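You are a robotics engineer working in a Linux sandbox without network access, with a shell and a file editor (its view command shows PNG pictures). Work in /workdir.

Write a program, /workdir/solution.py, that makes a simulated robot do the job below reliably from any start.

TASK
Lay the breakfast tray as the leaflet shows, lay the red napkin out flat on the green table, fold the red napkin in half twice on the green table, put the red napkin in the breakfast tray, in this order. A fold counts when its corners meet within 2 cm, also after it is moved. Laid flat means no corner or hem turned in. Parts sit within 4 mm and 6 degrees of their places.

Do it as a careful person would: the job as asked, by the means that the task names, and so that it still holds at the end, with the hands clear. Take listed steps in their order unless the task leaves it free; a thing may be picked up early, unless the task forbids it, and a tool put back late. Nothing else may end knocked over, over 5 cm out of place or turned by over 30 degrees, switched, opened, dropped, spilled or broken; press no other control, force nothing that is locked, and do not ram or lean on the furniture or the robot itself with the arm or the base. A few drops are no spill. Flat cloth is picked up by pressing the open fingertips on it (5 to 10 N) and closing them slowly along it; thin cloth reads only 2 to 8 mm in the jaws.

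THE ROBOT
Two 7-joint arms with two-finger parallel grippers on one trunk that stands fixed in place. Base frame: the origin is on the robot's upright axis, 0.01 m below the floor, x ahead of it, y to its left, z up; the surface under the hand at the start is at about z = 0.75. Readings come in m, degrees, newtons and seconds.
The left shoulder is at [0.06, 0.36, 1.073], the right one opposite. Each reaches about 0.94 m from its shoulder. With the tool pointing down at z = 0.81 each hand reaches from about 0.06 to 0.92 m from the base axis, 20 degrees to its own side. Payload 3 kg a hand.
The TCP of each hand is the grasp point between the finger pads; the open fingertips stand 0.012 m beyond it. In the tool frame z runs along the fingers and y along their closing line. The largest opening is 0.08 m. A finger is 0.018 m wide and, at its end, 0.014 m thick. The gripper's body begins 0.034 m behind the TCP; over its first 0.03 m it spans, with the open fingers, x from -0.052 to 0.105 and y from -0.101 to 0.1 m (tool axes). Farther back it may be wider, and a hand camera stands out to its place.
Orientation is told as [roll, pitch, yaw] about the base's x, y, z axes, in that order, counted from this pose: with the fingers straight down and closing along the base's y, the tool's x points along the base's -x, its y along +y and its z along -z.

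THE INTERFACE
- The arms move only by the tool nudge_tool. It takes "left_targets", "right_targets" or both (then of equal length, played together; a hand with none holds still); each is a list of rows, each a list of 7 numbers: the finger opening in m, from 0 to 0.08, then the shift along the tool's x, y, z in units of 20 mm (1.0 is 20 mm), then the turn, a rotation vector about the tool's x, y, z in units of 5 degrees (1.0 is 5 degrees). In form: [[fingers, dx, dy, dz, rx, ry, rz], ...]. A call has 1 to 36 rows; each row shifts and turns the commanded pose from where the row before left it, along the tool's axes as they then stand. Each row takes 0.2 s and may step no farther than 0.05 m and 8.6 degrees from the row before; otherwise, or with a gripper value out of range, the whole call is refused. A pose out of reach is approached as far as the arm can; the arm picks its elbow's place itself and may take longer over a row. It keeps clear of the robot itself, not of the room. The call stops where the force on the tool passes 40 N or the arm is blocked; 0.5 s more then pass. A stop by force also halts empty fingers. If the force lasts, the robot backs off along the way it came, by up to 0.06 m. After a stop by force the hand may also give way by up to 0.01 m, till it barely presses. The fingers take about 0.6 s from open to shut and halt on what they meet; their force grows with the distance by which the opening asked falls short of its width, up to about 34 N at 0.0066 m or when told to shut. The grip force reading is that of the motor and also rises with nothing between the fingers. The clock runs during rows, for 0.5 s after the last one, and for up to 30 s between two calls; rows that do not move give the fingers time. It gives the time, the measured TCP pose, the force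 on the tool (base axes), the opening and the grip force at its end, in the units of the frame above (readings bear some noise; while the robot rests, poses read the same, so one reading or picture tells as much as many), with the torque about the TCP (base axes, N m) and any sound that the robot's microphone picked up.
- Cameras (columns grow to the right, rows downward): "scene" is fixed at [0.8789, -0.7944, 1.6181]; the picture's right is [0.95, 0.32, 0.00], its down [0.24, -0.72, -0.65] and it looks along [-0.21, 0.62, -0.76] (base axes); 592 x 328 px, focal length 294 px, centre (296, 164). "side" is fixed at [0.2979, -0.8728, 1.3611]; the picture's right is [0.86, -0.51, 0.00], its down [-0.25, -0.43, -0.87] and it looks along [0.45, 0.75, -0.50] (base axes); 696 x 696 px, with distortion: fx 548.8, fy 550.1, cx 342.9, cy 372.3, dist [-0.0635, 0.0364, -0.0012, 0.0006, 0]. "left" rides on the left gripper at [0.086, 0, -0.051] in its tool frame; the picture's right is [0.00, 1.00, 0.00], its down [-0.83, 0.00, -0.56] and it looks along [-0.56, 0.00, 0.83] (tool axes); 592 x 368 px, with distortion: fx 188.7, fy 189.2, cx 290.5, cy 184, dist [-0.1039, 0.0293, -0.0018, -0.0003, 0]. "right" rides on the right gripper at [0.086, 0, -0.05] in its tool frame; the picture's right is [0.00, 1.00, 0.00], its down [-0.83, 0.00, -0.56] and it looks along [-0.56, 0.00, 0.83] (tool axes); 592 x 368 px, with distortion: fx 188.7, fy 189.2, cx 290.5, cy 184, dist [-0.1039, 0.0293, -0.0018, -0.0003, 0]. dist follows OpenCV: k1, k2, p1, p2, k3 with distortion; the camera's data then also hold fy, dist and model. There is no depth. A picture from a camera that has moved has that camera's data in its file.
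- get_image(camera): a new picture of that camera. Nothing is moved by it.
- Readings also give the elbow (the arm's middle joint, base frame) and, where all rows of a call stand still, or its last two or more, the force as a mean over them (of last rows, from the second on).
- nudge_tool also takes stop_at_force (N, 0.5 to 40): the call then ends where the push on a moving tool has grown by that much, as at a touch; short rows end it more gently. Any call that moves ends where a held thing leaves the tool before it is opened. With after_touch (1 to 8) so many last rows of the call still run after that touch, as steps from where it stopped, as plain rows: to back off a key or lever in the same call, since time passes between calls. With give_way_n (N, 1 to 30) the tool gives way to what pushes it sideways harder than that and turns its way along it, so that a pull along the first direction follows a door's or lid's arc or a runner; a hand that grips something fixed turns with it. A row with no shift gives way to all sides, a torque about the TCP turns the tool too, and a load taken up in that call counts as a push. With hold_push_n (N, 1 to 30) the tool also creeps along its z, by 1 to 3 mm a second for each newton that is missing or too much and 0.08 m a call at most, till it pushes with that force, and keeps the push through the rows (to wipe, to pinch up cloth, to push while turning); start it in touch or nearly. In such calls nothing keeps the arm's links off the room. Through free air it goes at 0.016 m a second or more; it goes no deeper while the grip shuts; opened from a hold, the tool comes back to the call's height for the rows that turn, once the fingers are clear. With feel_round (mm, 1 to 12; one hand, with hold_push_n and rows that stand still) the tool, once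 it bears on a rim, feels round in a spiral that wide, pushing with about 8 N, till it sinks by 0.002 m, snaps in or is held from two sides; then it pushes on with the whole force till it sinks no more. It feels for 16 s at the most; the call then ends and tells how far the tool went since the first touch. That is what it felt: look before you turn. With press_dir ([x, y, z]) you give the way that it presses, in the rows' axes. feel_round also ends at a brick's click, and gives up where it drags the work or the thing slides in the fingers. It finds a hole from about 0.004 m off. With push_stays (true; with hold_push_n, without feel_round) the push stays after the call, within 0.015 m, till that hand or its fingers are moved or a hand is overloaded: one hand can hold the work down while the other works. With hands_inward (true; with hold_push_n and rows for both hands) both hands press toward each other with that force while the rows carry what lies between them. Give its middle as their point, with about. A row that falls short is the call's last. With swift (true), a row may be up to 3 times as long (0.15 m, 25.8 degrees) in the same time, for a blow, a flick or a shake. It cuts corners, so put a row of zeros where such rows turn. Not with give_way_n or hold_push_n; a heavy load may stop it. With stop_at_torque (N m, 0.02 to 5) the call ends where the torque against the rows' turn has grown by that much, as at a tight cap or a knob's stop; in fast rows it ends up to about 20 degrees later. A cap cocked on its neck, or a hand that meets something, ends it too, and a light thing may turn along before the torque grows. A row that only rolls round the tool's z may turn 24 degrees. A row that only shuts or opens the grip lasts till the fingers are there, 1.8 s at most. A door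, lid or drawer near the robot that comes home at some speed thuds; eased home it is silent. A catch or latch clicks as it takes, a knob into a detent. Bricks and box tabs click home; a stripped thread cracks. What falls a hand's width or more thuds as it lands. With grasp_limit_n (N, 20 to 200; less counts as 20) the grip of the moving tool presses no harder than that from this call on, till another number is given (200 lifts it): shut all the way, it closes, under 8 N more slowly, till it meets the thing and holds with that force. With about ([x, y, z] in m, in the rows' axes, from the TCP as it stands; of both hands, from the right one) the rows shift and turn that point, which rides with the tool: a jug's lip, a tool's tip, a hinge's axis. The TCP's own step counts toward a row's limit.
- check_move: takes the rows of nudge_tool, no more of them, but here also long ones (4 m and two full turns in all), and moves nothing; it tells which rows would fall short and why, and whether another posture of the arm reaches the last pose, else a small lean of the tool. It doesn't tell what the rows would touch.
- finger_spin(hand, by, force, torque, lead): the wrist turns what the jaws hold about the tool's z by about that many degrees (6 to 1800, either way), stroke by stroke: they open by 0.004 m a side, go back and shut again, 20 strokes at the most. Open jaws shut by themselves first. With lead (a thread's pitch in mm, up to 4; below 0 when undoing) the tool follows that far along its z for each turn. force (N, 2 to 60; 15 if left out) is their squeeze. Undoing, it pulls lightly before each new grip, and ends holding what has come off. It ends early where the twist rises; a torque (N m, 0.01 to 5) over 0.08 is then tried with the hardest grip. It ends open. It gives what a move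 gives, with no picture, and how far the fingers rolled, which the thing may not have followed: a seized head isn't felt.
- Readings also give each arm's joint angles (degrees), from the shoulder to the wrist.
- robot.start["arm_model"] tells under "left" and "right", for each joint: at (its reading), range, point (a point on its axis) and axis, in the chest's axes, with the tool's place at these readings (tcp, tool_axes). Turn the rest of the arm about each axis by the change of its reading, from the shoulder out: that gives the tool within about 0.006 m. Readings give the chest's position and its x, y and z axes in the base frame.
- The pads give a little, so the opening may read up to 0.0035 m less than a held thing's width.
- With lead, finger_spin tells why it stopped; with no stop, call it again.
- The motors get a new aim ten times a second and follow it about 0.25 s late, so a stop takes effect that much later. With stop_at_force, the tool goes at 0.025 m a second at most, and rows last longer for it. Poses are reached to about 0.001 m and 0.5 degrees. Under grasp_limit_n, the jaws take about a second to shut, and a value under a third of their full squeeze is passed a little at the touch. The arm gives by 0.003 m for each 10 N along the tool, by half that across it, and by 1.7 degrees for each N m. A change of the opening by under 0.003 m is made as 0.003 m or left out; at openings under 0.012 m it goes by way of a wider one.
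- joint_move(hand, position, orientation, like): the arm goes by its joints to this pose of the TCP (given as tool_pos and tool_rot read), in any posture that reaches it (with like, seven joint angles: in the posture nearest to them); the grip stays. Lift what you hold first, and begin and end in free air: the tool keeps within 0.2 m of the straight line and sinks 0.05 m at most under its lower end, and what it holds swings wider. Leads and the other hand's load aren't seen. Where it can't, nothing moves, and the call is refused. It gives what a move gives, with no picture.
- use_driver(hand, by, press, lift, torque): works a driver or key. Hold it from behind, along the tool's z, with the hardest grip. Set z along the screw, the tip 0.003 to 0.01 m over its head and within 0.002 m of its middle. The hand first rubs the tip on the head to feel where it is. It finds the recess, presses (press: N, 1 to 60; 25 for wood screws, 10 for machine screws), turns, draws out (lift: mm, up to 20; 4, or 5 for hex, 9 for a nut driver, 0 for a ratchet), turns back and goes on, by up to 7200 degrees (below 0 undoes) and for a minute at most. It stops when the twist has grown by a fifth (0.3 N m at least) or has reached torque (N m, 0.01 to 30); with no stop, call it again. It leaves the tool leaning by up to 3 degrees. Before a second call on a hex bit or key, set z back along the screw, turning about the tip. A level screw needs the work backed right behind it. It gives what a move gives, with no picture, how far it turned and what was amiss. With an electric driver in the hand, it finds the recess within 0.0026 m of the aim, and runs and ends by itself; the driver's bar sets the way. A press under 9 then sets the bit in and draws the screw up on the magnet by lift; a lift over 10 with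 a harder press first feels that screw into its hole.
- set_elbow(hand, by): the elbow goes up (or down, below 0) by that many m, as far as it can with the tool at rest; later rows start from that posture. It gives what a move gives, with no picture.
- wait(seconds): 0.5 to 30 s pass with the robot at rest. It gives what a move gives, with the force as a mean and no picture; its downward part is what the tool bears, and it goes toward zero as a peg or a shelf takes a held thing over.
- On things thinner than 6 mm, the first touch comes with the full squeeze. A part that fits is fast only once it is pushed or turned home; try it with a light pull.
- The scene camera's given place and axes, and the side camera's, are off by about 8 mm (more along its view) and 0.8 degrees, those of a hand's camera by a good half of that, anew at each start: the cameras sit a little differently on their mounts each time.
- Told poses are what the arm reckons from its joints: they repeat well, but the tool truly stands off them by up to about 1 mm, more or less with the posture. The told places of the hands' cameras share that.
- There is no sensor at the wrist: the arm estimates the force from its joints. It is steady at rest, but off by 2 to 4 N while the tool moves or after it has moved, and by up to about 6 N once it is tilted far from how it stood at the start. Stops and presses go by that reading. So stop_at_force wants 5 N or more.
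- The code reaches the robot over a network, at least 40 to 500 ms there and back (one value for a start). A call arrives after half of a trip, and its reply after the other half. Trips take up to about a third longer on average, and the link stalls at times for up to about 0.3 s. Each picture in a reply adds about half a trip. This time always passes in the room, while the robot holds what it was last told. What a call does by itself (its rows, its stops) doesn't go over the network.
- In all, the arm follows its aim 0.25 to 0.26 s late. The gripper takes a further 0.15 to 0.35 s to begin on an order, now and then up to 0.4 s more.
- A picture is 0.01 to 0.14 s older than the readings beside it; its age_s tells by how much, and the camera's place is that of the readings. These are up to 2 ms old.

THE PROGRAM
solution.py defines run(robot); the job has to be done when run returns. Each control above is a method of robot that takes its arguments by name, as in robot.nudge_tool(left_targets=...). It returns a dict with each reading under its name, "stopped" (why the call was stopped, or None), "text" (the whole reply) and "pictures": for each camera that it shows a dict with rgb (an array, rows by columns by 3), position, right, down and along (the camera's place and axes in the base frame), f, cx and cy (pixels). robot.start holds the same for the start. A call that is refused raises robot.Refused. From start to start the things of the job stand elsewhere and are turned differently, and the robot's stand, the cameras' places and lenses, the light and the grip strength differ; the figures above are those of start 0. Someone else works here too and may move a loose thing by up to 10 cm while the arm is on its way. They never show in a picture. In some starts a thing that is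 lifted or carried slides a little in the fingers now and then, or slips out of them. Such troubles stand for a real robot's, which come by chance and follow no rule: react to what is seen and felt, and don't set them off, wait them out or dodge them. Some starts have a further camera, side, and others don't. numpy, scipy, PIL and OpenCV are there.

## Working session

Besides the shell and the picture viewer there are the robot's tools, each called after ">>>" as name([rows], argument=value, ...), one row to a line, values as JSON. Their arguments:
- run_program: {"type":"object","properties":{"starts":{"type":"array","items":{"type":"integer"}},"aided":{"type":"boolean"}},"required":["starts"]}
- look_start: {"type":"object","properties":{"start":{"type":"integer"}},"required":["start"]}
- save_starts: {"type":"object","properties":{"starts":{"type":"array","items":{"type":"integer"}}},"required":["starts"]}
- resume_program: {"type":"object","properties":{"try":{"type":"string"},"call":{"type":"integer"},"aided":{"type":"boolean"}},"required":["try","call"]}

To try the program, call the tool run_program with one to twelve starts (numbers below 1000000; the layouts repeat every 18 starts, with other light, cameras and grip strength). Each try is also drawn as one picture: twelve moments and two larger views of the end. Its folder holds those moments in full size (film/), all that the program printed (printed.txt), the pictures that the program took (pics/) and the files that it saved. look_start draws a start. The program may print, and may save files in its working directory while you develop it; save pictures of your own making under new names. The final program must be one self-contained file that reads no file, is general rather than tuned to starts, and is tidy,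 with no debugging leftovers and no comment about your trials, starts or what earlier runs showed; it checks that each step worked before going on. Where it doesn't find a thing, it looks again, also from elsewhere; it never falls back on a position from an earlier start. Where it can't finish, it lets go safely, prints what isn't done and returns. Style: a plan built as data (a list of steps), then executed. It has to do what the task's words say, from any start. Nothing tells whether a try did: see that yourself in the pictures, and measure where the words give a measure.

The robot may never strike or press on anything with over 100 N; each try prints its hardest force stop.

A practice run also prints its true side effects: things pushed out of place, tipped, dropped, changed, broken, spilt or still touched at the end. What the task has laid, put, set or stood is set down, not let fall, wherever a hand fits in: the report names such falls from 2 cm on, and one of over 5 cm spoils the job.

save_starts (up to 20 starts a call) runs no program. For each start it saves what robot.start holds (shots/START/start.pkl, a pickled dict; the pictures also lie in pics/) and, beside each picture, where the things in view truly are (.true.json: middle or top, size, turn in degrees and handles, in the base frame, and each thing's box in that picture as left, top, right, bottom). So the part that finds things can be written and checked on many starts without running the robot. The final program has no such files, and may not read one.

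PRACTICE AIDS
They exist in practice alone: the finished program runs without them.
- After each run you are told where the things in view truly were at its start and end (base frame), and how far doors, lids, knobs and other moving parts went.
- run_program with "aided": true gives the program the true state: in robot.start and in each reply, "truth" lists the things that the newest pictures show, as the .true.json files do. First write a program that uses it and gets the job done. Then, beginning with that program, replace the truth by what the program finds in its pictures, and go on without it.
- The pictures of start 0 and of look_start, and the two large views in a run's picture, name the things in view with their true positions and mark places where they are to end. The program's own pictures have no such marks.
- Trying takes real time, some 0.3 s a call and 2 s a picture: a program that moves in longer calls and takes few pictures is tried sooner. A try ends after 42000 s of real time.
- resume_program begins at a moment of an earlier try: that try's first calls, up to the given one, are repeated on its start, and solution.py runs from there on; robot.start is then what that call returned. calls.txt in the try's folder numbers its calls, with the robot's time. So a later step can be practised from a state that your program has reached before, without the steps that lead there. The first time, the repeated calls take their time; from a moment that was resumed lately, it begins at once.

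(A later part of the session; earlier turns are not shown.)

```bash
cd /workdir && cat src/60_bench.py src/70_parts.py dev/debug.py dev/r1.py
```

```text
# ---------------------------------------------------------------- the workplace

SIDE = {"left": 1.0, "right": -1.0}
TALL, LOW, HEAP = 0.28, 0.02, 0.07
OVER_THINGS = 0.13


class Bench:
    """The arms, and what is known of the table and of the things on it."""

    def __init__(self, robot):
        self.robot, self.arms = robot, Arms(robot)
        self.table = self.table_half = self.tray = self.chart = self.heights = None
        self.views, self.parts = [], {}

    @property
    def top(self):
        return self.table[2, 3]

    def get_bearings(self):
        """Find the table and the tray, and calibrate the hands' cameras."""
        arms = self.arms
        if min(arms.gap.values()) < OPEN:
            arms.jaws(dict.fromkeys(HANDS, OPEN))
        first = [arms.look(hand) for hand in HANDS]
        scene = View(self.robot.get_image(camera="scene")["pictures"]["scene"])
        self.table, self.table_half = find_table(first + [scene], 0.75)
        views = self.look_from_above()
        for pair in zip(first, views):
            calibrate_on_pads(pair)
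        self.table, self.table_half = find_table(views, self.top)
        tray = find_tray(views, Chart(views, self.table, self.table_half - 0.02, 0.003))
        for point, yaw, lean in (([0.05, 0, 0.15], 0, 15), ([0.07, 0.07, 0.11], 80, 0)):
            arms.go("right", pose(placed(tray, point), bearing(tray[:, 0]) + yaw, lean))
            views.append(arms.look("right"))
        self.tray = calibrate_on_tray(views, tray)
        if support(views[2:], tray_outline, self.tray)[0] < 0.3:
            raise Setback("the tray could not be measured")
        self.table, self.table_half = find_table(views[:2], self.tray[2, 3])
        self.map_table(views[:2])

    def look_from_above(self, ahead=0.0, aside=0.0, height=0.34):
        x, y = min(self.table[0, 3] - 0.08, 0.56) + ahead, self.table[1, 3] + 0.02 + aside
        self.travel({hand: pose([x - (hand == "right") * max(ahead, 0), y + 0.24 * SIDE[hand], self.top + height],
                                0, 20) for hand in HANDS})
        return [self.arms.look(hand) for hand in HANDS]

    def survey(self, *standpoint):
        views = self.look_from_above(*standpoint)
        if support(views, tray_border, self.tray)[0] < 0.25:
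            self.tray = find_tray(views, Chart(views, self.table, self.table_half - 0.02, 0.003))
            self.tray[2, 3] = self.top
        self.map_table(views)

    def map_table(self, views):
        """Chart the table: how high the tray, the leaflet and other things stand on it."""
        self.views = views
        self.chart = chart = Chart(views, self.table, self.table_half - 0.012, 0.003)
        in_tray = placed(inverse(self.tray), chart.points)
        self.on_tray = (abs(in_tray[..., :2]) < TRAY_HALF + 0.004).all(-1)
        others = ~chart.bare & ~chart.cloth & ~self.on_tray
        self.tall = chart.distance_to(chart.opened(others, 0.05)) < 0.03
        self.tall &= others
        self.fixed = np.select([self.tall, (abs(in_tray - TRAY_BED)[..., :2] < TRAY_BED_HALF).all(-1), self.on_tray,
                                chart.opened(others, 0.006)], [TALL, TRAY_FLOOR, TRAY_TOP, LOW])
        self.note_heights()

    def note_heights(self, without=None):
        """Make the maps of what a hand must stay above: with a narrow and with a wide berth."""
        heights = self.fixed.astype(np.float32)
        for part, where in sorted(self.parts.items(), key=lambda item: item[0] is not without):
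            skin = placed(where, part.skin)
            apart = norm((self.chart.points - where[:3, 3])[..., :2]) - norm((skin - where[:3, 3])[:, :2]).max()
            if part is not without:
                heights[apart < 0] = skin[:, 2].max() - self.top
            elif skin[:, 2].min() < self.top + 0.003:
                heights[(apart < 0.03) & ~self.tall & ~self.on_tray] = 0
        self.heights = [cv2.dilate(heights, cv2.getStructuringElement(cv2.MORPH_ELLIPSE, (n, n))) for n in (3, 7, 13)]

    def clearance(self, points, berth=0):
        return (points[..., 2] - self.top - self.chart.read(self.heights[berth], points)).min()

    def route(self, hand, goal, height):
        """Up, across and down to the goal, in a bow toward the robot if something tall is in the way."""
        start, goal = self.arms.aim[hand], self.arms.unwound(hand, goal)
        up, over = (at_height(p, max(p[2], self.top + height)) for p in (start, goal))
        for bow in (0.0, 0.06, 0.12, 0.2):
            back = np.r_[-bow * self.table[:3, 0], 0, 0, 0]
            way = [up, 0.8 * up + 0.2 * over + back, 0.2 * up + 0.8 * over + back, over]
            passed = np.vstack([np.linspace(a, b, 8)[1:] for a, b in zip(way, way[1:])])[2:-3]
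            if self.heights is None or min(self.clearance(placed(tool_frame(p), HAND_BODY), 1) for p in passed) > 0:
                break
        return way + [goal]

    def travel(self, goals, height=OVER_THINGS, speed=0.24):
        self.arms.move({hand: self.route(hand, goal, height) for hand, goal in goals.items()}, speed)

    def parked(self, hand):
        return pose([0.36, 0.54 * SIDE[hand], self.top + 0.34])

    def send(self, hand, goal, **options):
        """Bring one hand to the goal and the other one out of its way."""
        idle = other(hand)
        if norm(self.arms.aim[idle][:2] - goal[:2]) < 0.3:
            self.travel({idle: self.parked(idle)})
        self.travel({hand: goal, idle: self.parked(idle)}, **options)


# ---------------------------------------------------------------- laying the tray

# A hold is a way to have a part in the fingers; its slant is the hand's lean against the part's axis.
Hold = namedtuple("Hold", "cost pose")
Transfer = namedtuple("Transfer", "cost hand take give goal")
STANDPOINTS = [(0.0, 0.0, 0.34), (0.1, 0.0, 0.24), (-0.05, 0.12, 0.24), (0.1, 0.14, 0.24), (-0.05, -0.12, 0.3)]
EGG_IN_CUP = 0.028
HOVER = 0.075


def is_upright(where):
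    return where[2, 2] > 0.7


def grip_point(part, where):
    return placed(where, [0, 0, part.grip])


def locate(bench, part):
    """Find the part on the table, from further standpoints and lying down if need be."""
    for tries, standpoint in enumerate(STANDPOINTS):
        bench.survey(*standpoint)
        laid = {p: f for p, f in bench.parts.items() if p is not part and bench.chart.read(bench.on_tray, f[:3, 3])}
        area = bench.chart.distance_to(bench.tall | bench.on_tray) > 0.01
        loose = [p for p in PARTS if p not in laid]
        for fallen in (False, True)[:1 + (tries > 0)]:
            bench.parts = {**laid, **find_parts(bench.views, bench.chart, area, loose, fallen)}
            if part in bench.parts and (tries > 0 or len(bench.parts) == len(PARTS)):
                return
    raise Setback(f"the {part.name} is nowhere to be seen")


def holds(bench, hand, part, where, slants, slack):
    """For each of the slants, the best pose in which the hand fits round the part in this frame."""
    if is_upright(where):
        sides = [(yaw, 0.0) for yaw in bearing(bench.tray[:, 0]) + np.arange(0, 360, 15)]
    else:
        sides = [(bearing(where[:, 2]), part.lying[0]), (bearing(where[:, 2]) + 180, -part.lying[0])]
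    fingers = finger_points(min(2 * part.radius + slack, OPEN))
    point = grip_point(part, where)
    best = {}
    for (yaw, tilt), slant in product(sides, slants):
        lean = slant + tilt
        if not -50 <= lean <= 65:
            continue
        p = bench.arms.unwound(hand, pose(point, yaw, lean))
        tool = tool_frame(p)
        body, tips = placed(tool, HAND_BODY), placed(tool, fingers)
        whole = np.vstack([body, tips])
        if bench.clearance(whole) < 0.004 or placed(inverse(tool) @ where, part.skin)[:, 2].min() < -0.0325:
            continue
        ease = min(bench.arms.ease(hand, p), bench.arms.ease(hand, raised(p, HOVER)))
        if ease < 0:
            continue
        chart = bench.chart
        swept = placed(tool, finger_points(part.width_at(part.grip)))
        cost = (sum(bench.clearance(whole, berth) < 0.004 for berth in (1, 2))
                + 100 * max(0.01 - bench.clearance(body), 0) + 30 * max(0.03 - ease, 0)
                + 6 * chart.read(chart.cloth, np.vstack([tips, swept])).mean() ** 0.5
                + 2 * (chart.read(chart.cloth, body) * (body[:, 2] < bench.top + HEAP)).mean() ** 0.5
                + abs(lean) / 25 + abs(p[5] - MIDDLE_YAW[hand] / 2) / 300)
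        if slant not in best or cost < best[slant].cost:
            best[slant] = Hold(cost, p)
    return best


def cheapest(hand, takes, gives, goal):
    return min((Transfer(takes[s].cost + gives[s].cost, hand, takes[s].pose, gives[s].pose, goal)
                for s in takes if s in gives), key=lambda transfer: transfer.cost, default=None)


def free_spots(bench, part):
    """Bare places on the table that both hands reach, the roomiest first."""
    chart = bench.chart
    taken = np.pad(((bench.heights[0] > 0) | chart.cloth)[1:-1, 1:-1], 1, constant_values=True)
    room, points = chart.distance_to(taken)[::6, ::6], chart.points[::6, ::6]
    roomy = room > part.radius + 0.015
    merits = [min(r, 0.09, *(2 * bench.arms.ease(hand, pose(p + UP * 0.04)) for hand in HANDS))
              - 0.02 * norm(p - bench.tray[:3, 3]) for r, p in zip(room[roomy], points[roomy])]
    spots = []
    for p in points[roomy][np.argsort(merits)[::-1]]:
        if all(norm(p - q) > 0.05 for q in spots):
            spots.append(p)
    return spots[:10]


def plan_transfer(bench, part, goal):
    """The next move of the part: to the goal, or else to a spot from which it can be taken there."""
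    where = bench.parts[part]
    bench.note_heights(without=part)
    slants = range(-140, 160, 5)
    takes = {hand: holds(bench, hand, part, where, slants, 0.03) for hand in HANDS}
    finals = {hand: holds(bench, hand, part, goal, slants if part is EGG else [0], 0.008) for hand in HANDS}
    options = [cheapest(hand, takes[hand], finals[hand], goal) for hand in HANDS]
    if not any(option and option.cost < (9 if part is EGG else 4) for option in options):
        for spot in free_spots(bench, part):
            for direction in range(0, 360, 30) if part is EGG else [None]:
                stop = on_surface(part, spot, direction)
                onward = [cheapest(hand, holds(bench, hand, part, stop, finals[hand], 0.03), finals[hand], goal)
                          for hand in HANDS]
                for hand in HANDS if any(onward) else ():
                    easiest = sorted(takes[hand], key=lambda s: takes[hand][s].cost)
                    if is_upright(stop) == is_upright(where):
                        easiest = easiest[:4]
                    first = cheapest(hand, takes[hand], holds(bench, hand, part, stop, easiest, 0.03), stop)
                    if first:
                        options.append(first._replace(cost=first.cost + min(t.cost for t in onward if t) + 1))
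    for option in sorted(filter(None, options), key=lambda transfer: transfer.cost):
        return option
    raise Setback(f"no hand can take the {part.name} where it is")


def close_in(bench, hand, part, take):
    """Hover over the part till it is seen to stay where it is expected; gives the pose to take it in."""
    arms = bench.arms
    planned = bench.parts[part]
    arms.gap[hand] = min(2 * part.radius + 0.03, OPEN)
    bench.send(hand, raised(take, HOVER))
    for looks in range(4):
        view, before = arms.look(hand), bench.parts[part]
        _, where = best_shift([view], part.outline, before, square_of_shifts(0.015, 0.001))
        where = refined([view], part.outline, where, [0.004, 0.004, 0, 0, 0, 0 if is_upright(where) else 20], (3, 2, 2))
        if likeness([view], part, where) < LIKELY - 0.05 or norm(where[:3, 3] - planned[:3, 3]) > 0.014:
            raise Setback(f"the {part.name} is no longer where it was")
        bench.parts[part] = where
        if looks and norm(where[:3, 3] - before[:3, 3]) < 0.001:
            turn = 0 if is_upright(where) else wrapped(bearing(where[:, 2]) - bearing(planned[:, 2]))
            return pose(grip_point(part, where), take[5] + turn, take[4])
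    raise Setback(f"the {part.name} does not keep still")


def pick_up(bench, hand, part, take):
    """Grip the part; gives its frame in the tool's."""
    arms = bench.arms
    take = close_in(bench, hand, part, take)
    where = bench.parts[part]
    arms.go(hand, at_height(take, placed(where, part.skin)[:, 2].max() + FINGERTIP + 0.006))
    if arms.touch(hand, take, 9, 0.025):
        raise Setback(f"the hand met something on its way down to the {part.name}")
    arms.jaws({hand: 0.0}, grasp_limit_n=SQUEEZE)
    if abs(arms.opening(hand) - part.width_at(part.grip) + 0.001) > 0.005:
        raise Setback(f"the fingers did not close on the {part.name}")
    view = arms.look(hand)
    across = view.tool[:3, 1]
    where = shifted(where, np.r_[across * ((view.tool[:3, 3] - grip_point(part, where)) @ across), 0, 0, 0])
    _, where = best_shift([view], part.outline, where, square_of_shifts(0.005, 0.0005))
    where = refined([view], part.outline, where, [0.002, 0.002, 0, 0, 0, 0 if is_upright(where) else 2])
    return inverse(view.tool) @ where


def check_hold(bench, hand, part, held, view):
    """The part's frame in the tool's, measured anew if it has slid in the fingers."""
    if bench.arms.opening(hand) < 0.015:
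        raise Setback(f"the {part.name} slipped out of the fingers")
    tool = view.tool
    slides = square_of_shifts(0.014, 0.001)[:, [0, 2, 1]] @ tool[:3, :3].T
    _, where = max((best_shift([view], part.outline, tool @ level_frame([0, 0, 0], 0, tilt) @ held, slides)
                    for tilt in range(-18, 19, 3)), key=lambda result: result[0])
    where = refined([view], part.outline, where, [0.003, 0.003, 0.003, 4, 4, 4], (4, 2))
    gain = support([view], part.outline, where)[0] - support([view], part.outline, tool @ held)[0]
    return inverse(tool) @ where if gain > 0.1 else held


def pose_to_put(near, held, goal):
    """The tool pose closest to near that has the held part on the goal's axis, at its place."""
    axis = (tool_frame(near) @ held)[:3, 2]
    turn = unit(np.cross(axis, goal[:3, 2])) * angle_between(axis, goal[:3, 2])
    rotation = shifted(tool_frame(near), np.r_[0, 0, 0, turn])[:3, :3]
    return tool_pose(frame(rotation, goal[:3, 3] - rotation @ held[:3, 3]))


def carry(bench, transfer, part, above):
    """Lift the gripped part, clear of the napkin, and bring it to that far above its goal."""
    arms, chart, hand = bench.arms, bench.chart, transfer.hand
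    start = arms.aim[hand]
    near = chart.cloth & (norm((chart.points - start[:3])[..., :2]) < part.radius + 0.01)
    if near.any():
        away = unit((start[:3] - chart.points[near].mean(axis=0)) * [1, 1, 0])
        arms.go(hand, raised(start, 0.01), start + np.r_[0.03 * away + 0.04 * UP, 0, 0, 0], speed=0.06)
    del bench.parts[part]
    bench.travel({hand: raised(transfer.give, above)}, 0.1 + part.height / 2 + part.grip, 0.2)


def let_go(bench, hand, part):
    arms = bench.arms
    arms.jaws({hand: min(2 * part.radius + 0.009, OPEN)}, rows=3)
    arms.go(hand, raised(arms.aim[hand], HOVER), speed=0.08)


def set_aside(bench, transfer, part, held):
    """Set the held part down on the table."""
    arms, hand = bench.arms, transfer.hand
    carry(bench, transfer, part, 0.03)
    give = pose_to_put(transfer.give, check_hold(bench, hand, part, held, arms.look(hand)), transfer.goal)
    arms.go(hand, raised(give, 0.006), speed=0.08)
    arms.touch(hand, raised(give, -0.006), 5, 0.008)
    let_go(bench, hand, part)
    bench.parts[part] = transfer.goal


def seat(bench, part, place):
    """The frame that the part is to have: in the well of that number, or in that other part."""
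    if isinstance(place, Part):
        return level_frame(bench.parts[place][:3, 3] + UP * EGG_IN_CUP)
    return on_surface(part, placed(bench.tray, [*WELLS[place][:2], TRAY_FLOOR]))


def sight_tray(bench, view):
    """Measure the tray from close by."""
    score, tray = best_shift([view], tray_outline, bench.tray, square_of_shifts(0.006, 0.001))
    if score < 0.15:
        raise Setback("the tray is no longer where it was")
    bench.tray = refined([view], tray_outline, tray, [0.002, 0.002, 0, 0, 0, 0.3])


def insert(bench, transfer, part, held, place):
    """Lower the held part into its place, feeling round a little if it lands on the rim."""
    arms, hand = bench.arms, transfer.hand
    depth = 0.028 if part is EGG else TRAY_TOP - TRAY_FLOOR
    carry(bench, transfer, part, depth + 0.025)
    nudges = [np.zeros(3)] * 2 + [r * heading(a) for r in (0.002, 0.004) for a in range(0, 360, 60)]
    for tries, nudge in enumerate(nudges):
        if tries % 6 < 2:
            view = arms.look(hand)
            held = check_hold(bench, hand, part, held, view)
            sight_tray(bench, view)
        give = pose_to_put(transfer.give, held, seat(bench, part, place)) + np.r_[nudge, 0, 0, 0]
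        arms.go(hand, at_height(give, arms.aim[hand][2]), raised(give, depth + 0.004), speed=0.05)
        arms.touch(hand, raised(give, -0.006), 6, 0.01)
        if arms.measured(hand)[2] < give[2] + 0.006:
            return let_go(bench, hand, part)
        arms.go(hand, raised(give, depth + 0.012), speed=0.05)
    raise Setback(f"the {part.name} does not go into its place")


def is_seated(bench, part, place, hand):
    """Look at the part from two sides, and tell whether it sits straight in its place."""
    arms = bench.arms
    views = [arms.look(hand)]
    sight_tray(bench, views[0])
    goal = seat(bench, part, place)
    for yaw in (0, 80) if part is EGG else ():
        yaw += bearing(bench.tray[:, 0])
        arms.go(hand, pose(goal[:3, 3] + 0.07 * UP - 0.015 * heading(yaw), yaw, -20))
        views.append(arms.look(hand))
    shifts = np.vstack([square_of_shifts(0.008, 0.001) + UP * z for z in np.arange(-0.004, 0.015, 0.002)])
    _, where = best_shift(views, part.outline, goal, shifts)
    tilt = 10 if part is EGG else 2
    where = refined(views, part.outline, where, [0.003, 0.003, 0.003, tilt, tilt, 0], (5, 3, 2))
    if likeness(views, part, where) < 0.2:
        return False
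    bench.parts[part] = where
    miss = where[:3, 3] - goal[:3, 3]
    return norm(miss[:2]) < 0.0035 and abs(miss[2]) < 0.005 and angle_between(where[:3, 2], UP) < 4


def lay_part(bench, part, place):
    """Put the part in its place on the tray, by way of a spot on the table if need be."""
    if part not in bench.parts or not bench.chart.read(bench.on_tray, bench.parts[part][:3, 3]):
        locate(bench, part)
    for _ in range(4):
        goal = seat(bench, part, place)
        transfer = plan_transfer(bench, part, goal)
        held = pick_up(bench, transfer.hand, part, transfer.take)
        if transfer.goal is not goal:
            set_aside(bench, transfer, part, held)
            continue
        insert(bench, transfer, part, held, place)
        if is_seated(bench, part, place, transfer.hand):
            return
        break
    raise Setback(f"the {part.name} does not sit right")



# ======== development only ========
import pickle, time, traceback
np.set_printoptions(precision=4, suppress=True, linewidth=200)
TRUE = dict(zip(PARTS, ['blue juice glass', 'white egg cup', 'small honey jar', 'salt shaker', 'white egg']))
class Spy:
    me = None
    def __init__(s, robot):
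        s.r = robot; s.start = robot.start; s.Refused = robot.Refused; s.n = 0; s.t = 0; s.truth = {}; Spy.me = s; s.last = None; s.pics = {}; s.f = open('log.txt', 'w'); s.t0 = time.time()
    def __getattr__(s, name):
        def call(**kw):
            r = getattr(s.r, name)(**kw); s.n += 1
            if 'time_s' in r: s.t = r['time_s']; s.last = r
            for t in r.get('truth') or []: s.truth[t['name'] + ('_top' if 'top' in t else '')] = t
            ex = [l for l in r['text'].split('\n') if not l.startswith(('left_', 'right_', 'chest', 'time_s', 'left joints', 'right joints', 'taken')) and 'as much as was asked' not in l]
            if ex and name != 'check_move': log('  !', name, str(ex)[:260])
            if name == 'get_image':
                c = kw['camera']; s.pics[s.n] = dict({k: v for k, v in r['pictures'][c].items() if k != 'rgb'}, cam=c, truth=dict(s.truth), read={k: v for k, v in (s.last or {}).items() if k not in ('text', 'truth', 'pictures')})
            return r
        return call
def log(*a):
    print(f'[{Spy.me.n} {Spy.me.t:.0f}s]', *a, file=Spy.me.f, flush=True)
def true_frame(part):
    t = Spy.me.truth.get(TRUE[part])
    return None if t is None else level_frame(t['centre'], t['yaw'] - 90, t['tilt'])
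def fr(f): return None if f is None else f'{(f[:3, 3] * 1e3).round(1)} tilt {angle_between(f[:3, 2], UP):.1f}@{bearing(f[:, 2]):.0f}'
def trace(name, after=None, before=None, owner=None):
    fn = getattr(owner, name) if owner else globals()[name]
    def w(*a, **k):
        if before: log(name, '>', before(*a, **k))
        try: r = fn(*a, **k)
        except Setback as e:
            if not getattr(e, 'seen', 0): log('SETBACK in', name, e); e.seen = 1
            raise
        if after: log(name, after(r, *a, **k))
        return r
    setattr(owner, name, w) if owner else globals().__setitem__(name, w)
def true_held(b, hand, part):
    t = true_frame(part)
    return None if t is None else inverse(tool_frame(b.arms.measured(hand))) @ t
trace('locate', lambda r, b, p: (p.name, [q.name[:5] for q in b.parts], fr(b.parts[p]), fr(true_frame(p))))
trace('plan_transfer', lambda r, b, p, g: (r.hand, round(float(r.cost), 1), r.take.round(3).tolist(), r.give.round(3).tolist(), 'direct' if r.goal is g else 'relay'))
trace('pick_up', lambda r, b, h, p, t: (fr(r), fr(true_held(b, h, p)), b.arms.opening(h)))
trace('check_hold', lambda r, b, h, p, held, v: ('same' if r is held else 'SLID ' + fr(r), fr(true_held(b, h, p)), b.arms.opening(h)))
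trace('touch', lambda r, a, h, g, *x: (r, ((a.measured(h) - g)[:3] * 1e3).round(1).tolist(), a.force(h).tolist()), owner=Arms)
trace('is_seated', lambda r, b, p, pl, h: (bool(r), 'goal', fr(seat(b, p, pl)), 'seen', fr(b.parts.get(p)), 'true', fr(true_frame(p))))
trace('lay_part')
BENCH = []
_init = Bench.__init__
def _keep(self, robot): _init(self, robot); BENCH.append(self)
Bench.__init__ = _keep
def spied(fn):
    def run(robot):
        spy = Spy(robot)
        try: fn(spy)
        except Exception: log(traceback.format_exc()); print(traceback.format_exc()[-400:])
        finally:
            b = BENCH[-1]
            log('END real', round(time.time() - spy.t0))
            pickle.dump(dict(pics=spy.pics, mount={h: (m.told, m.error) for h, m in b.arms.mount.items()}, table=b.table, half=b.table_half, tray=b.tray), open('data.pkl', 'wb'))
    return run
@spied
def run(robot):
    b = Bench(robot); b.get_bearings(); log('top', b.top, Spy.me.truth['green table_top'], fr(b.tray), bearing(b.table[:, 0]))
    for part, place in zip(PARTS, (0, 1, 2, 3, CUP)):
        for k in range(3):
            try: lay_part(b, part, place); break
            except Setback as e:
                print(e)
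                b.arms.jaws(dict.fromkeys(HANDS, OPEN))
```

```bash
cd /workdir && cut -c1-260 runs/008_start0/log.txt | head -80
```

```text
[13 14s] top 0.7489458680629371 {'name': 'green table', 'top': [0.765, 0.029, 0.75], 'size': [0.96, 0.68], 'yaw': -89.0} [ 620.  -298.2  748.9] tilt 0.0@0 0.5846274487547732
[19 26s] locate ('juice glass', ['honey', 'egg', 'juice'], '[637.  372.  789.9] tilt 0.0@0', '[636. 372. 791.] tilt 0.0@-0')
[19 26s] plan_transfer ('left', 1.0, [0.637, 0.372, 0.815, 0.0, 0.0, -29.116], [0.588, -0.08, 0.815, 0.0, 0.0, -29.116], 'relay')
[24 39s] touch (False, [-0.2, 0.2, -0.0], [-0.6, -2.5, -0.3])
[26 41s] pick_up ('[ 0.4 -0.1 24.9] tilt 179.8@78', '[ 0.4 -0.2 24.2] tilt 179.8@63', 0.0545)
[28 46s] check_hold ('same', '[-0.4  1.2 25. ] tilt 179.6@180', 0.0545)
[30 50s] touch (True, [-0.6, -0.3, 6.5], [-0.1, -3.3, 0.0])
[32 54s] plan_transfer ('right', 0.0, [0.588, -0.08, 0.815, 0.0, 0.0, 30.884], [0.74, -0.216, 0.821, 0.0, 0.0, 30.884], 'direct')
[38 68s] touch (False, [0.6, -0.5, 0.1], [1.4, 0.3, 2.5])
[40 70s] pick_up ('[-0.3  0.  24.7] tilt 179.9@49', '[-0.1 -0.5 24.1] tilt 180.0@0', 0.0545)
[41 72s]   ! nudge_tool ['stopped in row 4 (right hand): the held thing left the tool; the commanded pose is now the measured one']
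[41 72s] SETBACK in lay_part stopped in row 4 (right hand): the held thing left the tool; the commanded pose is now the measured one
[48 84s] locate ('juice glass', ['honey', 'egg', 'juice'], '[594.  -88.2 789.9] tilt 0.0@0', '[594. -87. 791.] tilt 0.0@-0')
[48 84s] plan_transfer ('right', 0.0, [0.594, -0.088, 0.815, 0.0, 0.0, 30.884], [0.74, -0.216, 0.821, 0.0, 0.0, 30.884], 'direct')
[53 97s] touch (False, [0.0, 0.4, -0.1], [0.1, -0.2, 1.2])
[55 99s] pick_up ('[-0.3 -0.1 24.9] tilt 179.9@49', '[ 0.4 -0.2 23.8] tilt 180.0@0', 0.0532)
[57 103s] check_hold ('same', '[ 0.4  0.1 25.3] tilt 179.9@180', 0.0532)
[59 108s] touch (True, [0.5, 0.1, 5.9], [-0.8, -1.7, 0.9])
[62 112s] is_seated (False, 'goal', '[ 739.9 -216.5  795.9] tilt 0.0@0', 'seen', '[ 743.2 -214.8  789.7] tilt 2.6@-72', 'true', '[ 740. -217.  797.] tilt 0.0@-0')
[62 112s] SETBACK in lay_part the juice glass does not sit right
[63 114s] plan_transfer ('right', 0.0, [0.744, -0.216, 0.815, 0.0, 0.0, 30.816], [0.74, -0.217, 0.821, 0.0, 0.0, 30.816], 'direct')
[68 121s] touch (False, [-0.2, 0.0, 0.0], [-0.3, 1.6, 1.0])
[70 124s] pick_up ('[-4.8  0.9 24.5] tilt 177.6@-77', '[ 3.8 -0.3 17.4] tilt 179.9@135', 0.0526)
[72 127s] check_hold ('SLID [ 3.  -0.1 18.4] tilt 179.9@88', '[ 3.9 -1.2 18.7] tilt 179.8@180', 0.0526)
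[74 132s] touch (True, [0.2, -0.2, 6.1], [-0.8, -0.2, 2.4])
[77 136s] is_seated (True, 'goal', '[ 740.  -216.5  795.9] tilt 0.0@0', 'seen', '[ 742.6 -216.1  791.1] tilt 0.9@-50', 'true', '[ 740. -217.  797.] tilt 0.0@-0')
[89 176s] locate ('egg cup', ['juice', 'honey', 'egg', 'egg c'], '[742.5 223.9 774.9] tilt 0.0@0', '[741. 224. 776.] tilt 0.0@0')
[89 176s] SETBACK in plan_transfer no hand can take the egg cup where it is
[99 208s] locate ('egg cup', ['juice', 'egg', 'honey', 'salt ', 'egg c'], '[507.1 427.7 770.6] tilt 86.0@3', '[741. 224. 776.] tilt 0.0@0')
[99 208s] SETBACK in plan_transfer no hand can take the egg cup where it is
[106 231s] locate ('egg cup', ['juice', 'honey', 'egg', 'salt ', 'egg c'], '[516.6 426.3 770.6] tilt 86.0@179', '[741. 224. 776.] tilt 0.0@0')
[106 231s] plan_transfer ('left', 6.9, [0.5, 0.427, 0.772, 0.0, -21.0, -0.57], [0.48, -0.063, 0.792, 0.0, 65.0, 15.81], 'relay')
[108 248s] SETBACK in pick_up the egg cup is no longer where it was
[115 260s] locate ('honey jar', ['juice', 'honey', 'egg', 'egg c'], '[476.2 151.8 771.9] tilt 0.0@0', '[476. 151. 773.] tilt 0.0@0')
[115 260s] plan_transfer ('right', 1.3, [0.476, 0.152, 0.785, 0.0, 0.0, 30.81], [0.742, -0.332, 0.791, 0.0, 0.0, -44.19], 'direct')
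[121 276s] touch (False, [0.5, -0.4, -0.4], [1.9, 0.2, 2.3])
[123 279s] pick_up ('[-1.3 -0.2 12.7] tilt 179.8@-139', '[-1.7  0.  11.5] tilt 179.7@-135', 0.0409)
[125 284s] check_hold ('same', '[-1.2  0.1 12.5] tilt 179.6@124', 0.0409)
[127 290s] touch (True, [-0.2, -0.6, 6.0], [0.5, -1.2, 2.7])
[130 294s] is_seated (False, 'goal', '[ 741.7 -332.7  777.9] tilt 0.0@0', 'seen', '[ 744.3 -335.8  773.8] tilt 2.2@119', 'true', '[ 742. -333.  779.] tilt 0.0@-0')
[130 294s] SETBACK in lay_part the honey jar does not sit right
[131 296s] plan_transfer ('right', 2.4, [0.744, -0.335, 0.787, 0.0, 0.0, -44.051], [0.742, -0.333, 0.791, 0.0, 0.0, -29.051], 'direct')
[136 302s] touch (False, [0.3, -0.1, 0.3], [-0.9, -0.6, 1.5])
[138 305s] pick_up ('[-8.  -1.5 12.7] tilt 177.4@16', '[2.9 0.  6.7] tilt 179.7@18', 0.0391)
[140 309s] check_hold ('SLID [ 4.4 -0.5  8.7] tilt 168.4@2', '[ 3.4 -0.2  6.5] tilt 178.8@129', 0.0391)
[142 314s] touch (True, [0.7, 0.3, 8.3], [0.6, -1.1, 0.8])
[145 318s] is_seated (False, 'goal', '[ 741.4 -332.   777.9] tilt 0.0@0', 'seen', '[ 745.  -333.   773.2] tilt 2.5@133', 'true', '[ 743. -332.  779.] tilt 0.0@0')
[145 318s] SETBACK in lay_part the honey jar does not sit right
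[146 320s] plan_transfer ('right', 2.5, [0.745, -0.333, 0.786, 0.0, 0.0, -43.996], [0.741, -0.332, 0.791, 0.0, 0.0, -43.996], 'direct')
[151 327s] touch (False, [-0.1, 0.3, 0.1], [-1.1, -0.1, 2.4])
[153 330s] pick_up ('[-8.6 -0.6 13.1] tilt 177.3@3', '[ 2.5 -0.1  7.3] tilt 179.8@0', 0.0414)
[155 333s] check_hold ('SLID [ 1.6 -0.   9.1] tilt 179.5@21', '[ 3.1 -0.2  6.9] tilt 179.8@-0', 0.0414)
[157 339s] touch (True, [0.4, -0.0, 5.4], [-1.3, -0.9, 2.7])
[160 342s] is_seated (True, 'goal', '[ 740.9 -331.8  777.9] tilt 0.0@0', 'seen', '[ 742.1 -332.6  774.7] tilt 1.2@120', 'true', '[ 741. -331.  779.] tilt 0.0@0')
[166 352s] locate ('salt shaker', ['juice', 'honey', 'egg', 'salt ', 'egg c'], '[ 882.3 -257.1  764.9] tilt 90.0@91', '[774. 345. 782.] tilt 0.0@180')
[166 352s] SETBACK in plan_transfer no hand can take the salt shaker where it is
[173 372s] locate ('salt shaker', ['juice', 'honey', 'egg', 'salt ', 'egg c'], '[ 881.7 -251.1  764.9] tilt 90.0@92', '[774. 345. 782.] tilt 0.0@180')
[173 372s] SETBACK in plan_transfer no hand can take the salt shaker where it is
[180 390s] locate ('salt shaker', ['juice', 'honey', 'egg', 'salt '], '[ 881.9 -250.2  764.9] tilt 90.0@93', '[774. 345. 782.] tilt 0.0@180')
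[180 390s] SETBACK in plan_transfer no hand can take the salt shaker where it is
[187 408s] locate ('egg', ['juice', 'honey', 'egg'], '[525.9 315.3 769.4] tilt 92.0@172', '[527. 315. 770.] tilt 92.0@174')
[187 408s] Traceback (most recent call last):
  File "solution.py", line 1142, in run
    try: fn(spy)
         ~~^^^^^
  File "solution.py", line 1154, in run
    try: lay_part(b, part, place); break
         ~~~~~~~~^^^^^^^^^^^^^^^^
  File "solution.py", line 1118, in w
    try: r = fn(*a, **k)
             ~~^^^^^^^^^
  File "solution.py", line 1075, in lay_part
    goal = seat(bench, part, place)
  File "solution.py", line 1017, in seat
    return level_frame(bench.parts[place][:3, 3] + UP * EGG_IN_CUP)
                       ~~~~~~~~~~~^^^^^^^
KeyError: <<run_path>.Part object at 0x7ff3e7fc1f90>

[187 408s] END real 433
```

```bash
cd /workdir && cut -c1-260 runs/008_start10/log.txt | head -90; ls runs/008_start10 runs/008_start10/pics | head -80
```

```text
[14 9s] top 0.7383678686911818 {'name': 'green table', 'top': [0.563, -0.142, 0.738], 'size': [0.96, 0.68], 'yaw': -91.0} [ 404.2 -462.5  738.4] tilt 0.0@0 -1.847615876618264
[17 13s] locate ('juice glass', ['egg', 'honey', 'egg c', 'juice', 'salt '], '[653.6 182.1 779.4] tilt 0.0@0', '[653. 185. 779.] tilt 0.0@-0')
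[17 13s] plan_transfer ('left', 1.0, [0.654, 0.182, 0.804, 0.0, 0.0, -31.547], [0.513, 0.042, 0.804, 0.0, 0.0, -31.547], 'relay')
[22 25s] touch (False, [0.9, 0.1, -0.1], [-0.5, -1.4, 1.0])
[24 27s] pick_up ('[ 1.1  0.1 25.2] tilt 179.8@-1', '[ 2.  -0.4 25.3] tilt 179.9@45', 0.0535)
[26 30s] check_hold ('same', '[ 1.8 -0.5 25.5] tilt 179.9@180', 0.0535)
[28 33s] touch (True, [0.7, 0.2, 6.0], [-1.4, -0.6, 0.9])
[30 36s] plan_transfer ('right', 0.0, [0.513, 0.042, 0.804, 0.0, 0.0, 28.453], [0.527, -0.386, 0.81, 0.0, 0.0, 28.453], 'direct')
[36 48s] touch (False, [0.8, 0.0, -0.7], [1.4, 0.0, -0.4])
[38 50s] pick_up ('[ 0.7  0.2 24.6] tilt 179.8@-73', '[ 0.5  0.4 24.9] tilt 179.8@-63', 0.0531)
[40 54s] check_hold ('same', '[ 0.7 -0.3 24.9] tilt 179.7@-90', 0.0531)
[42 58s] touch (True, [-0.3, 0.5, 6.0], [-0.2, -0.7, -2.0])
[45 61s] is_seated (False, 'goal', '[ 526.8 -385.3  785.4] tilt 0.0@0', 'seen', '[ 528.7 -384.8  779.8] tilt 0.9@-64', 'true', '[ 526. -386.  785.] tilt 0.0@-0')
[45 61s] SETBACK in lay_part the juice glass does not sit right
[46 63s] plan_transfer ('right', 0.0, [0.529, -0.385, 0.805, 0.0, 0.0, 28.512], [0.527, -0.385, 0.81, 0.0, 0.0, 28.512], 'direct')
[51 67s] touch (False, [0.2, -0.2, 0.4], [1.0, 1.2, 0.1])
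[53 70s] pick_up ('[-6.1  3.  25.4] tilt 179.1@-90', '[ 2.7  0.1 20.3] tilt 180.0@0', 0.0528)
[55 72s] check_hold ('SLID [ 2.3  1.2 20.3] tilt 178.2@92', '[ 3.   0.2 19.9] tilt 179.9@180', 0.0528)
[57 76s] touch (True, [0.4, -0.5, 6.2], [2.3, 0.1, 1.8])
[60 79s] is_seated (False, 'goal', '[ 526.6 -385.6  785.4] tilt 0.0@0', 'seen', '[ 529.9 -385.3  779.7] tilt 0.9@-61', 'true', '[ 527. -387.  785.] tilt 0.0@-0')
[60 79s] SETBACK in lay_part the juice glass does not sit right
[61 80s] plan_transfer ('right', 0.0, [0.53, -0.386, 0.805, 0.0, 0.0, 28.505], [0.527, -0.386, 0.81, 0.0, 0.0, 28.505], 'direct')
[66 85s] touch (False, [-0.2, -0.0, 0.1], [0.5, -0.4, 1.2])
[68 87s] pick_up ('[-6.2  2.9 24.9] tilt 179.1@-73', '[ 2.9  0.1 19.8] tilt 179.7@18', 0.0528)
[70 90s] check_hold ('SLID [ 2.3  1.5 20. ] tilt 177.8@65', '[ 3.2 -0.2 20. ] tilt 179.8@0', 0.0528)
[72 94s] touch (True, [0.3, -1.0, 6.0], [2.2, 0.9, 1.1])
[75 97s] is_seated (False, 'goal', '[ 526.8 -386.   785.4] tilt 0.0@0', 'seen', '[ 529.8 -386.1  779.8] tilt 1.0@-76', 'true', '[ 526. -388.  785.] tilt 0.0@-0')
[75 97s] SETBACK in lay_part the juice glass does not sit right
[79 102s] locate ('egg cup', ['juice', 'egg', 'honey', 'egg c', 'salt '], '[467.5 212.9 764.4] tilt 0.0@0', '[465. 211. 764.] tilt 0.0@-0')
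[79 102s] plan_transfer ('right', 1.2, [0.468, 0.213, 0.781, 0.0, 0.0, 28.437], [0.525, -0.446, 0.787, 0.0, 0.0, 73.437], 'direct')
[85 116s] touch (False, [-0.6, 0.0, 0.1], [0.5, 0.2, 2.1])
[87 118s] pick_up ('[ 0.1 -0.1 16.9] tilt 179.8@102', '[-0.2  0.2 17.3] tilt 179.8@90', 0.0459)
[89 124s] check_hold ('same', '[-0.3 -0.9 16.7] tilt 180.0@0', 0.0459)
[91 128s] touch (True, [0.1, 0.0, 6.0], [1.4, 0.3, 0.4])
[94 131s] is_seated (False, 'goal', '[ 525.3 -446.1  770.4] tilt 0.0@0', 'seen', '[ 525.3 -441.9  767.4] tilt 3.0@19', 'true', '[ 525. -446.  770.] tilt 0.0@0')
[94 131s] SETBACK in lay_part the egg cup does not sit right
[95 132s] plan_transfer ('right', 2.7, [0.526, -0.442, 0.784, 0.0, 0.0, -91.594], [0.525, -0.446, 0.787, 0.0, 0.0, 73.406], 'direct')
[100 140s] touch (False, [-0.6, -0.2, -0.1], [0.7, -0.1, -1.4])
[102 142s] pick_up ('[ 4.8 -3.2 17.1] tilt 177.2@63', '[ 3.6  0.1 14.3] tilt 179.6@-34', 0.0436)
[104 148s] check_hold ('SLID [ 6.6  0.2 16.2] tilt 167.1@8', '[ 4.6 -0.6 14.2] tilt 179.8@-27', 0.0436)
[106 151s] touch (True, [-0.2, -0.1, 16.9], [1.7, 1.0, 1.3])
[108 152s] check_hold ('SLID [ 4.5  0.2 13.8] tilt 179.5@-3', '[ 4.5 -0.2 14.3] tilt 158.8@43', 0.0436)
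[110 156s] touch (True, [0.4, -1.0, 6.1], [2.7, 0.1, 1.2])
[113 160s] is_seated (False, 'goal', '[ 525.2 -446.   770.4] tilt 0.0@0', 'seen', '[ 525.7 -441.9  766.3] tilt 2.6@2', 'true', '[ 525. -446.  770.] tilt 0.0@180')
[113 160s] SETBACK in lay_part the egg cup does not sit right
[114 161s] plan_transfer ('right', 2.8, [0.526, -0.442, 0.783, 0.0, 0.0, -91.514], [0.525, -0.446, 0.787, 0.0, 0.0, 73.486], 'direct')
[119 169s] touch (False, [0.8, 0.1, 0.2], [0.6, -0.2, -1.6])
[121 171s] pick_up ('[-1.1 -4.8 17.4] tilt 177.4@91', '[ 5.5 -0.3 13.5] tilt 179.8@153', 0.0442)
[123 177s] check_hold ('same', '[ 6.1 -0.2 13.1] tilt 179.9@0', 0.0442)
[125 181s] touch (True, [0.5, 0.4, 13.6], [0.6, -1.7, 0.1])
[127 182s] check_hold ('SLID [11.6 -3.6  8.8] tilt 175.1@130', '[ 5.1  0.3 12.8] tilt 179.2@112', 0.0442)
[129 184s] touch (True, [-0.8, 0.0, 21.2], [1.8, -0.6, 0.1])
[132 187s] touch (True, [0.4, -0.8, 21.6], [1.5, 0.9, 1.2])
[135 190s] touch (True, [0.0, 0.7, 21.9], [3.2, -0.2, -0.2])
[138 193s] touch (True, [0.2, -0.0, 21.2], [0.9, 1.8, 1.5])
[141 196s] touch (True, [0.1, -0.7, 20.9], [2.6, 2.1, -0.5])
[143 196s] check_hold ('same', '[ 5.4 -0.3 12.6] tilt 176.8@-154', 0.0439)
[145 199s] touch (True, [-0.4, 0.2, 20.7], [0.5, 1.5, -0.5])
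[147 200s] check_hold ('SLID [19.3 -4.6  5.4] tilt 175.0@167', '[ 6.3  0.5 12.2] tilt 176.8@-154', 0.0439)
[149 202s] touch (True, [0.5, 0.0, 23.8], [-0.4, -0.2, 1.7])
[152 206s] touch (True, [-0.2, 0.3, 22.8], [0.8, 0.6, 0.3])
[155 209s] touch (True, [-0.2, 0.2, 22.2], [0.4, 0.4, -0.4])
[158 212s] touch (True, [0.5, -0.1, 21.8], [-0.5, 2.5, -1.1])
[161 214s] touch (True, [0.1, -0.1, 21.5], [1.0, 0.0, 0.7])
[163 215s] check_hold ('SLID [25.7 -5.2  1.4] tilt 173.0@-175', '[6.1 0.6 9.4] tilt 174.7@-147', 0.0429)
[165 218s] touch (True, [0.1, 0.1, 23.3], [2.9, -1.0, -0.2])
[167 218s] check_hold ('SLID [27.6 -5.5 -0.2] tilt 169.9@-164', '[5.9 0.9 8.7] tilt 170.4@-133', 0.0426)
[169 221s] touch (True, [0.7, -0.2, 22.9], [-1.8, -0.3, -1.4])
[170 221s] SETBACK in lay_part the egg cup does not go into its place
[177 232s] locate ('honey jar', ['juice', 'egg', 'honey'], '[386.1  39.1 761.4] tilt 0.0@0', '[385.  39. 761.] tilt 0.0@180')
[177 232s] plan_transfer ('right', 1.5, [0.386, 0.039, 0.774, 0.0, 0.0, 104.096], [0.525, -0.497, 0.78, 0.0, 0.0, -45.904], 'direct')
[183 248s] touch (False, [0.6, 0.2, -0.3], [1.5, 0.7, -0.9])
[185 250s] pick_up ('[ 1.  -0.1 13. ] tilt 179.8@-125', '[-0.6 -0.2 13.2] tilt 179.8@-90', 0.0406)
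[187 256s] check_hold ('same', '[-0.4 -0.3 13.5] tilt 179.9@135', 0.0406)
[189 260s] touch (True, [-0.6, -0.3, 6.1], [-0.7, 1.6, 0.2])
[192 262s] is_seated (False, 'goal', '[ 526.5 -490.5  767.4] tilt 0.0@0', 'seen', '[ 529.  -494.2  762.6] tilt 2.2@121', 'true', '[ 527. -491.  767.] tilt 0.0@-0')
[192 262s] SETBACK in lay_part the honey jar does not sit right
[193 264s] plan_transfer ('right', 2.5, [0.529, -0.494, 0.776, 0.0, 0.0, -44.949], [0.527, -0.49, 0.78, 0.0, 0.0, -44.949], 'direct')
[198 268s] touch (False, [0.4, 0.0, 0.2], [1.8, 2.0, 0.8])
[200 270s] pick_up ('[-7.7 -0.1 13.1] tilt 177.9@16', '[3.8 0.3 8.8] tilt 179.9@135', 0.0413)
[202 273s] check_hold ('SLID [ 2.  -0.1  9.5] tilt 179.9@-72', '[ 3.5 -0.1  8.1] tilt 179.9@-45', 0.0413)
[204 277s] touch (True, [0.2, -0.2, 4.9], [2.9, -0.8, -0.5])
[207 280s] is_seated (True, 'goal', '[ 526.4 -490.4  767.4] tilt 0.0@0', 'seen', '[ 527.8 -492.   763. ] tilt 1.4@112', 'true', '[ 526. -489.  767.] tilt 0.0@-0')
[216 293s] locate ('salt shaker', ['juice', 'honey', 'egg', 'salt '], '[368.3 196.5 770.4] tilt 0.0@0', '[368. 197. 770.] tilt 0.0@180')
[216 293s] plan_transfer ('right', 0.2, [0.368, 0.196, 0.784, 0.0, 0.0, 30.088], [0.526, -0.542, 0.79, 0.0, 0.0, 75.088], 'direct')
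[222 304s] touch (False, [-0.4, -0.5, 0.0], [1.7, -0.2, 1.3])
[224 306s] pick_up ('[-0.2  0.  13.7] tilt 179.8@9', '[-0.6  0.2 14.2] tilt 179.8@0', 0.0317)
[226 312s] check_hold ('same', '[ 0.1 -0.4 14. ] tilt 179.9@45', 0.0317)
[228 316s] touch (True, [0.6, -0.1, 6.3], [1.6, 0.6, 0.9])
[231 319s] is_seated (False, 'goal', '[ 526.7 -542.4  776.4] tilt 0.0@0', 'seen', '[ 528.  -538.5  773.4] tilt 1.1@-25', 'true', '[ 527. -543.  776.] tilt 0.0@180')
runs/008_start10:
calls.txt
data.pkl
film
film.png
log.txt
pics
printed.txt
solution.py

runs/008_start10/pics:
000_left.json
000_left.png
000_right.json
000_right.png
000_scene.json
000_scene.png
000_side.json
000_side.png
002_left.json
002_left.png
003_right.json
003_right.png
005_left.json
005_left.png
006_right.json
006_right.png
007_scene.json
007_scene.png
009_left.json
009_left.png
010_right.json
010_right.png
012_right.json
012_right.png
015_right.json
015_right.png
017_left.json
017_left.png
018_right.json
018_right.png
021_left.json
021_left.png
022_left.json
022_left.png
027_left.json
027_left.png
029_left.json
029_left.png
038_right.json
038_right.png
039_right.json
039_right.png
044_right.json
044_right.png
047_right.json
047_right.png
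053_right.json
053_right.png
056_right.json
056_right.png
057_right.json
057_right.png
062_right.json
062_right.png
065_right.json
065_right.png
071_right.json
071_right.png
074_right.json
074_right.png
075_right.json
075_right.png
080_right.json
080_right.png
083_right.json
083_right.png
089_right.json
089_right.png
093_left.json
```

```bash
cd /workdir && cat mont.py vis.py; ls runs/008_start0/pics/*.png | tr '\n' ' ' | sed 's#runs/008_start0/pics/##g'
```

```text
import sys,glob
from PIL import Image
def mont(files,out,cols=2,scale=1.0):
    ims=[Image.open(f).convert('RGB') if isinstance(f,str) else Image.fromarray(f) for f in files]
    ims=[i.resize((int(i.width*scale),int(i.height*scale)),Image.BICUBIC) for i in ims]
    w=max(i.width for i in ims);h=max(i.height for i in ims)
    M=Image.new('RGB',(w*min(cols,len(ims)),h*((len(ims)+cols-1)//cols)))
    for k,i in enumerate(ims): M.paste(i,((k%cols)*w,(k//cols)*h))
    M.save(out)
if __name__=='__main__':
    mont(sys.argv[3:],'/workdir/pics/a.png',int(sys.argv[1]),float(sys.argv[2]))
import numpy as np, cv2, pickle, glob
from scipy.spatial.transform import Rotation as Rot
from mont import mont
R0=np.diag([-1.,1,-1])
def orient(r=0,p=0,y=0): return Rot.from_euler('xyz',[r,p,y],degrees=True).as_matrix()@R0
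def load(f): return pickle.load(open(f,'rb'))
def thing(tr,name,key=None):
    for t in tr:
        if t['name']==name and (key is None or key in t): return t
000_left.png 000_right.png 000_scene.png 000_side.png 002_left.png 003_right.png 004_left.png 005_right.png 006_scene.png 008_left.png 009_right.png 012_right.png 014_right.png 017_left.png 018_right.png 021_left.png 022_right.png 025_left.png 026_left.png 031_left.png 034_left.png 043_right.png 044_right.png 049_right.png 054_left.png 055_right.png 059_left.png 060_right.png 063_right.png 064_right.png 069_right.png 071_right.png 078_right.png 081_right.png 082_right.png 087_right.png 090_right.png 096_right.png 098_left.png 099_right.png 102_left.png 103_right.png 106_left.png 107_right.png 110_left.png 111_right.png 114_left.png 115_right.png 118_left.png 119_right.png 122_left.png 123_right.png 127_left.png 128_right.png 130_left.png 131_right.png 134_left.png 137_left.png 138_right.png 140_left.png 141_right.png 145_right.png 146_right.png 151_right.png 153_right.png 159_right.png 162_right.png 163_right.png 167_right.png 170_right.png 175_right.png 178_right.png 179_right.png 184_right.png 186_right.png 191_right.png 194_left.png 195_right.png 197_left.png 198_right.png 202_left.png 203_right.png 205_left.png 206_right.png 210_left.png 211_right.png 213_left.png 214_right.png 217_left.png 218_right.png 221_left.png 222_right.png 
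```

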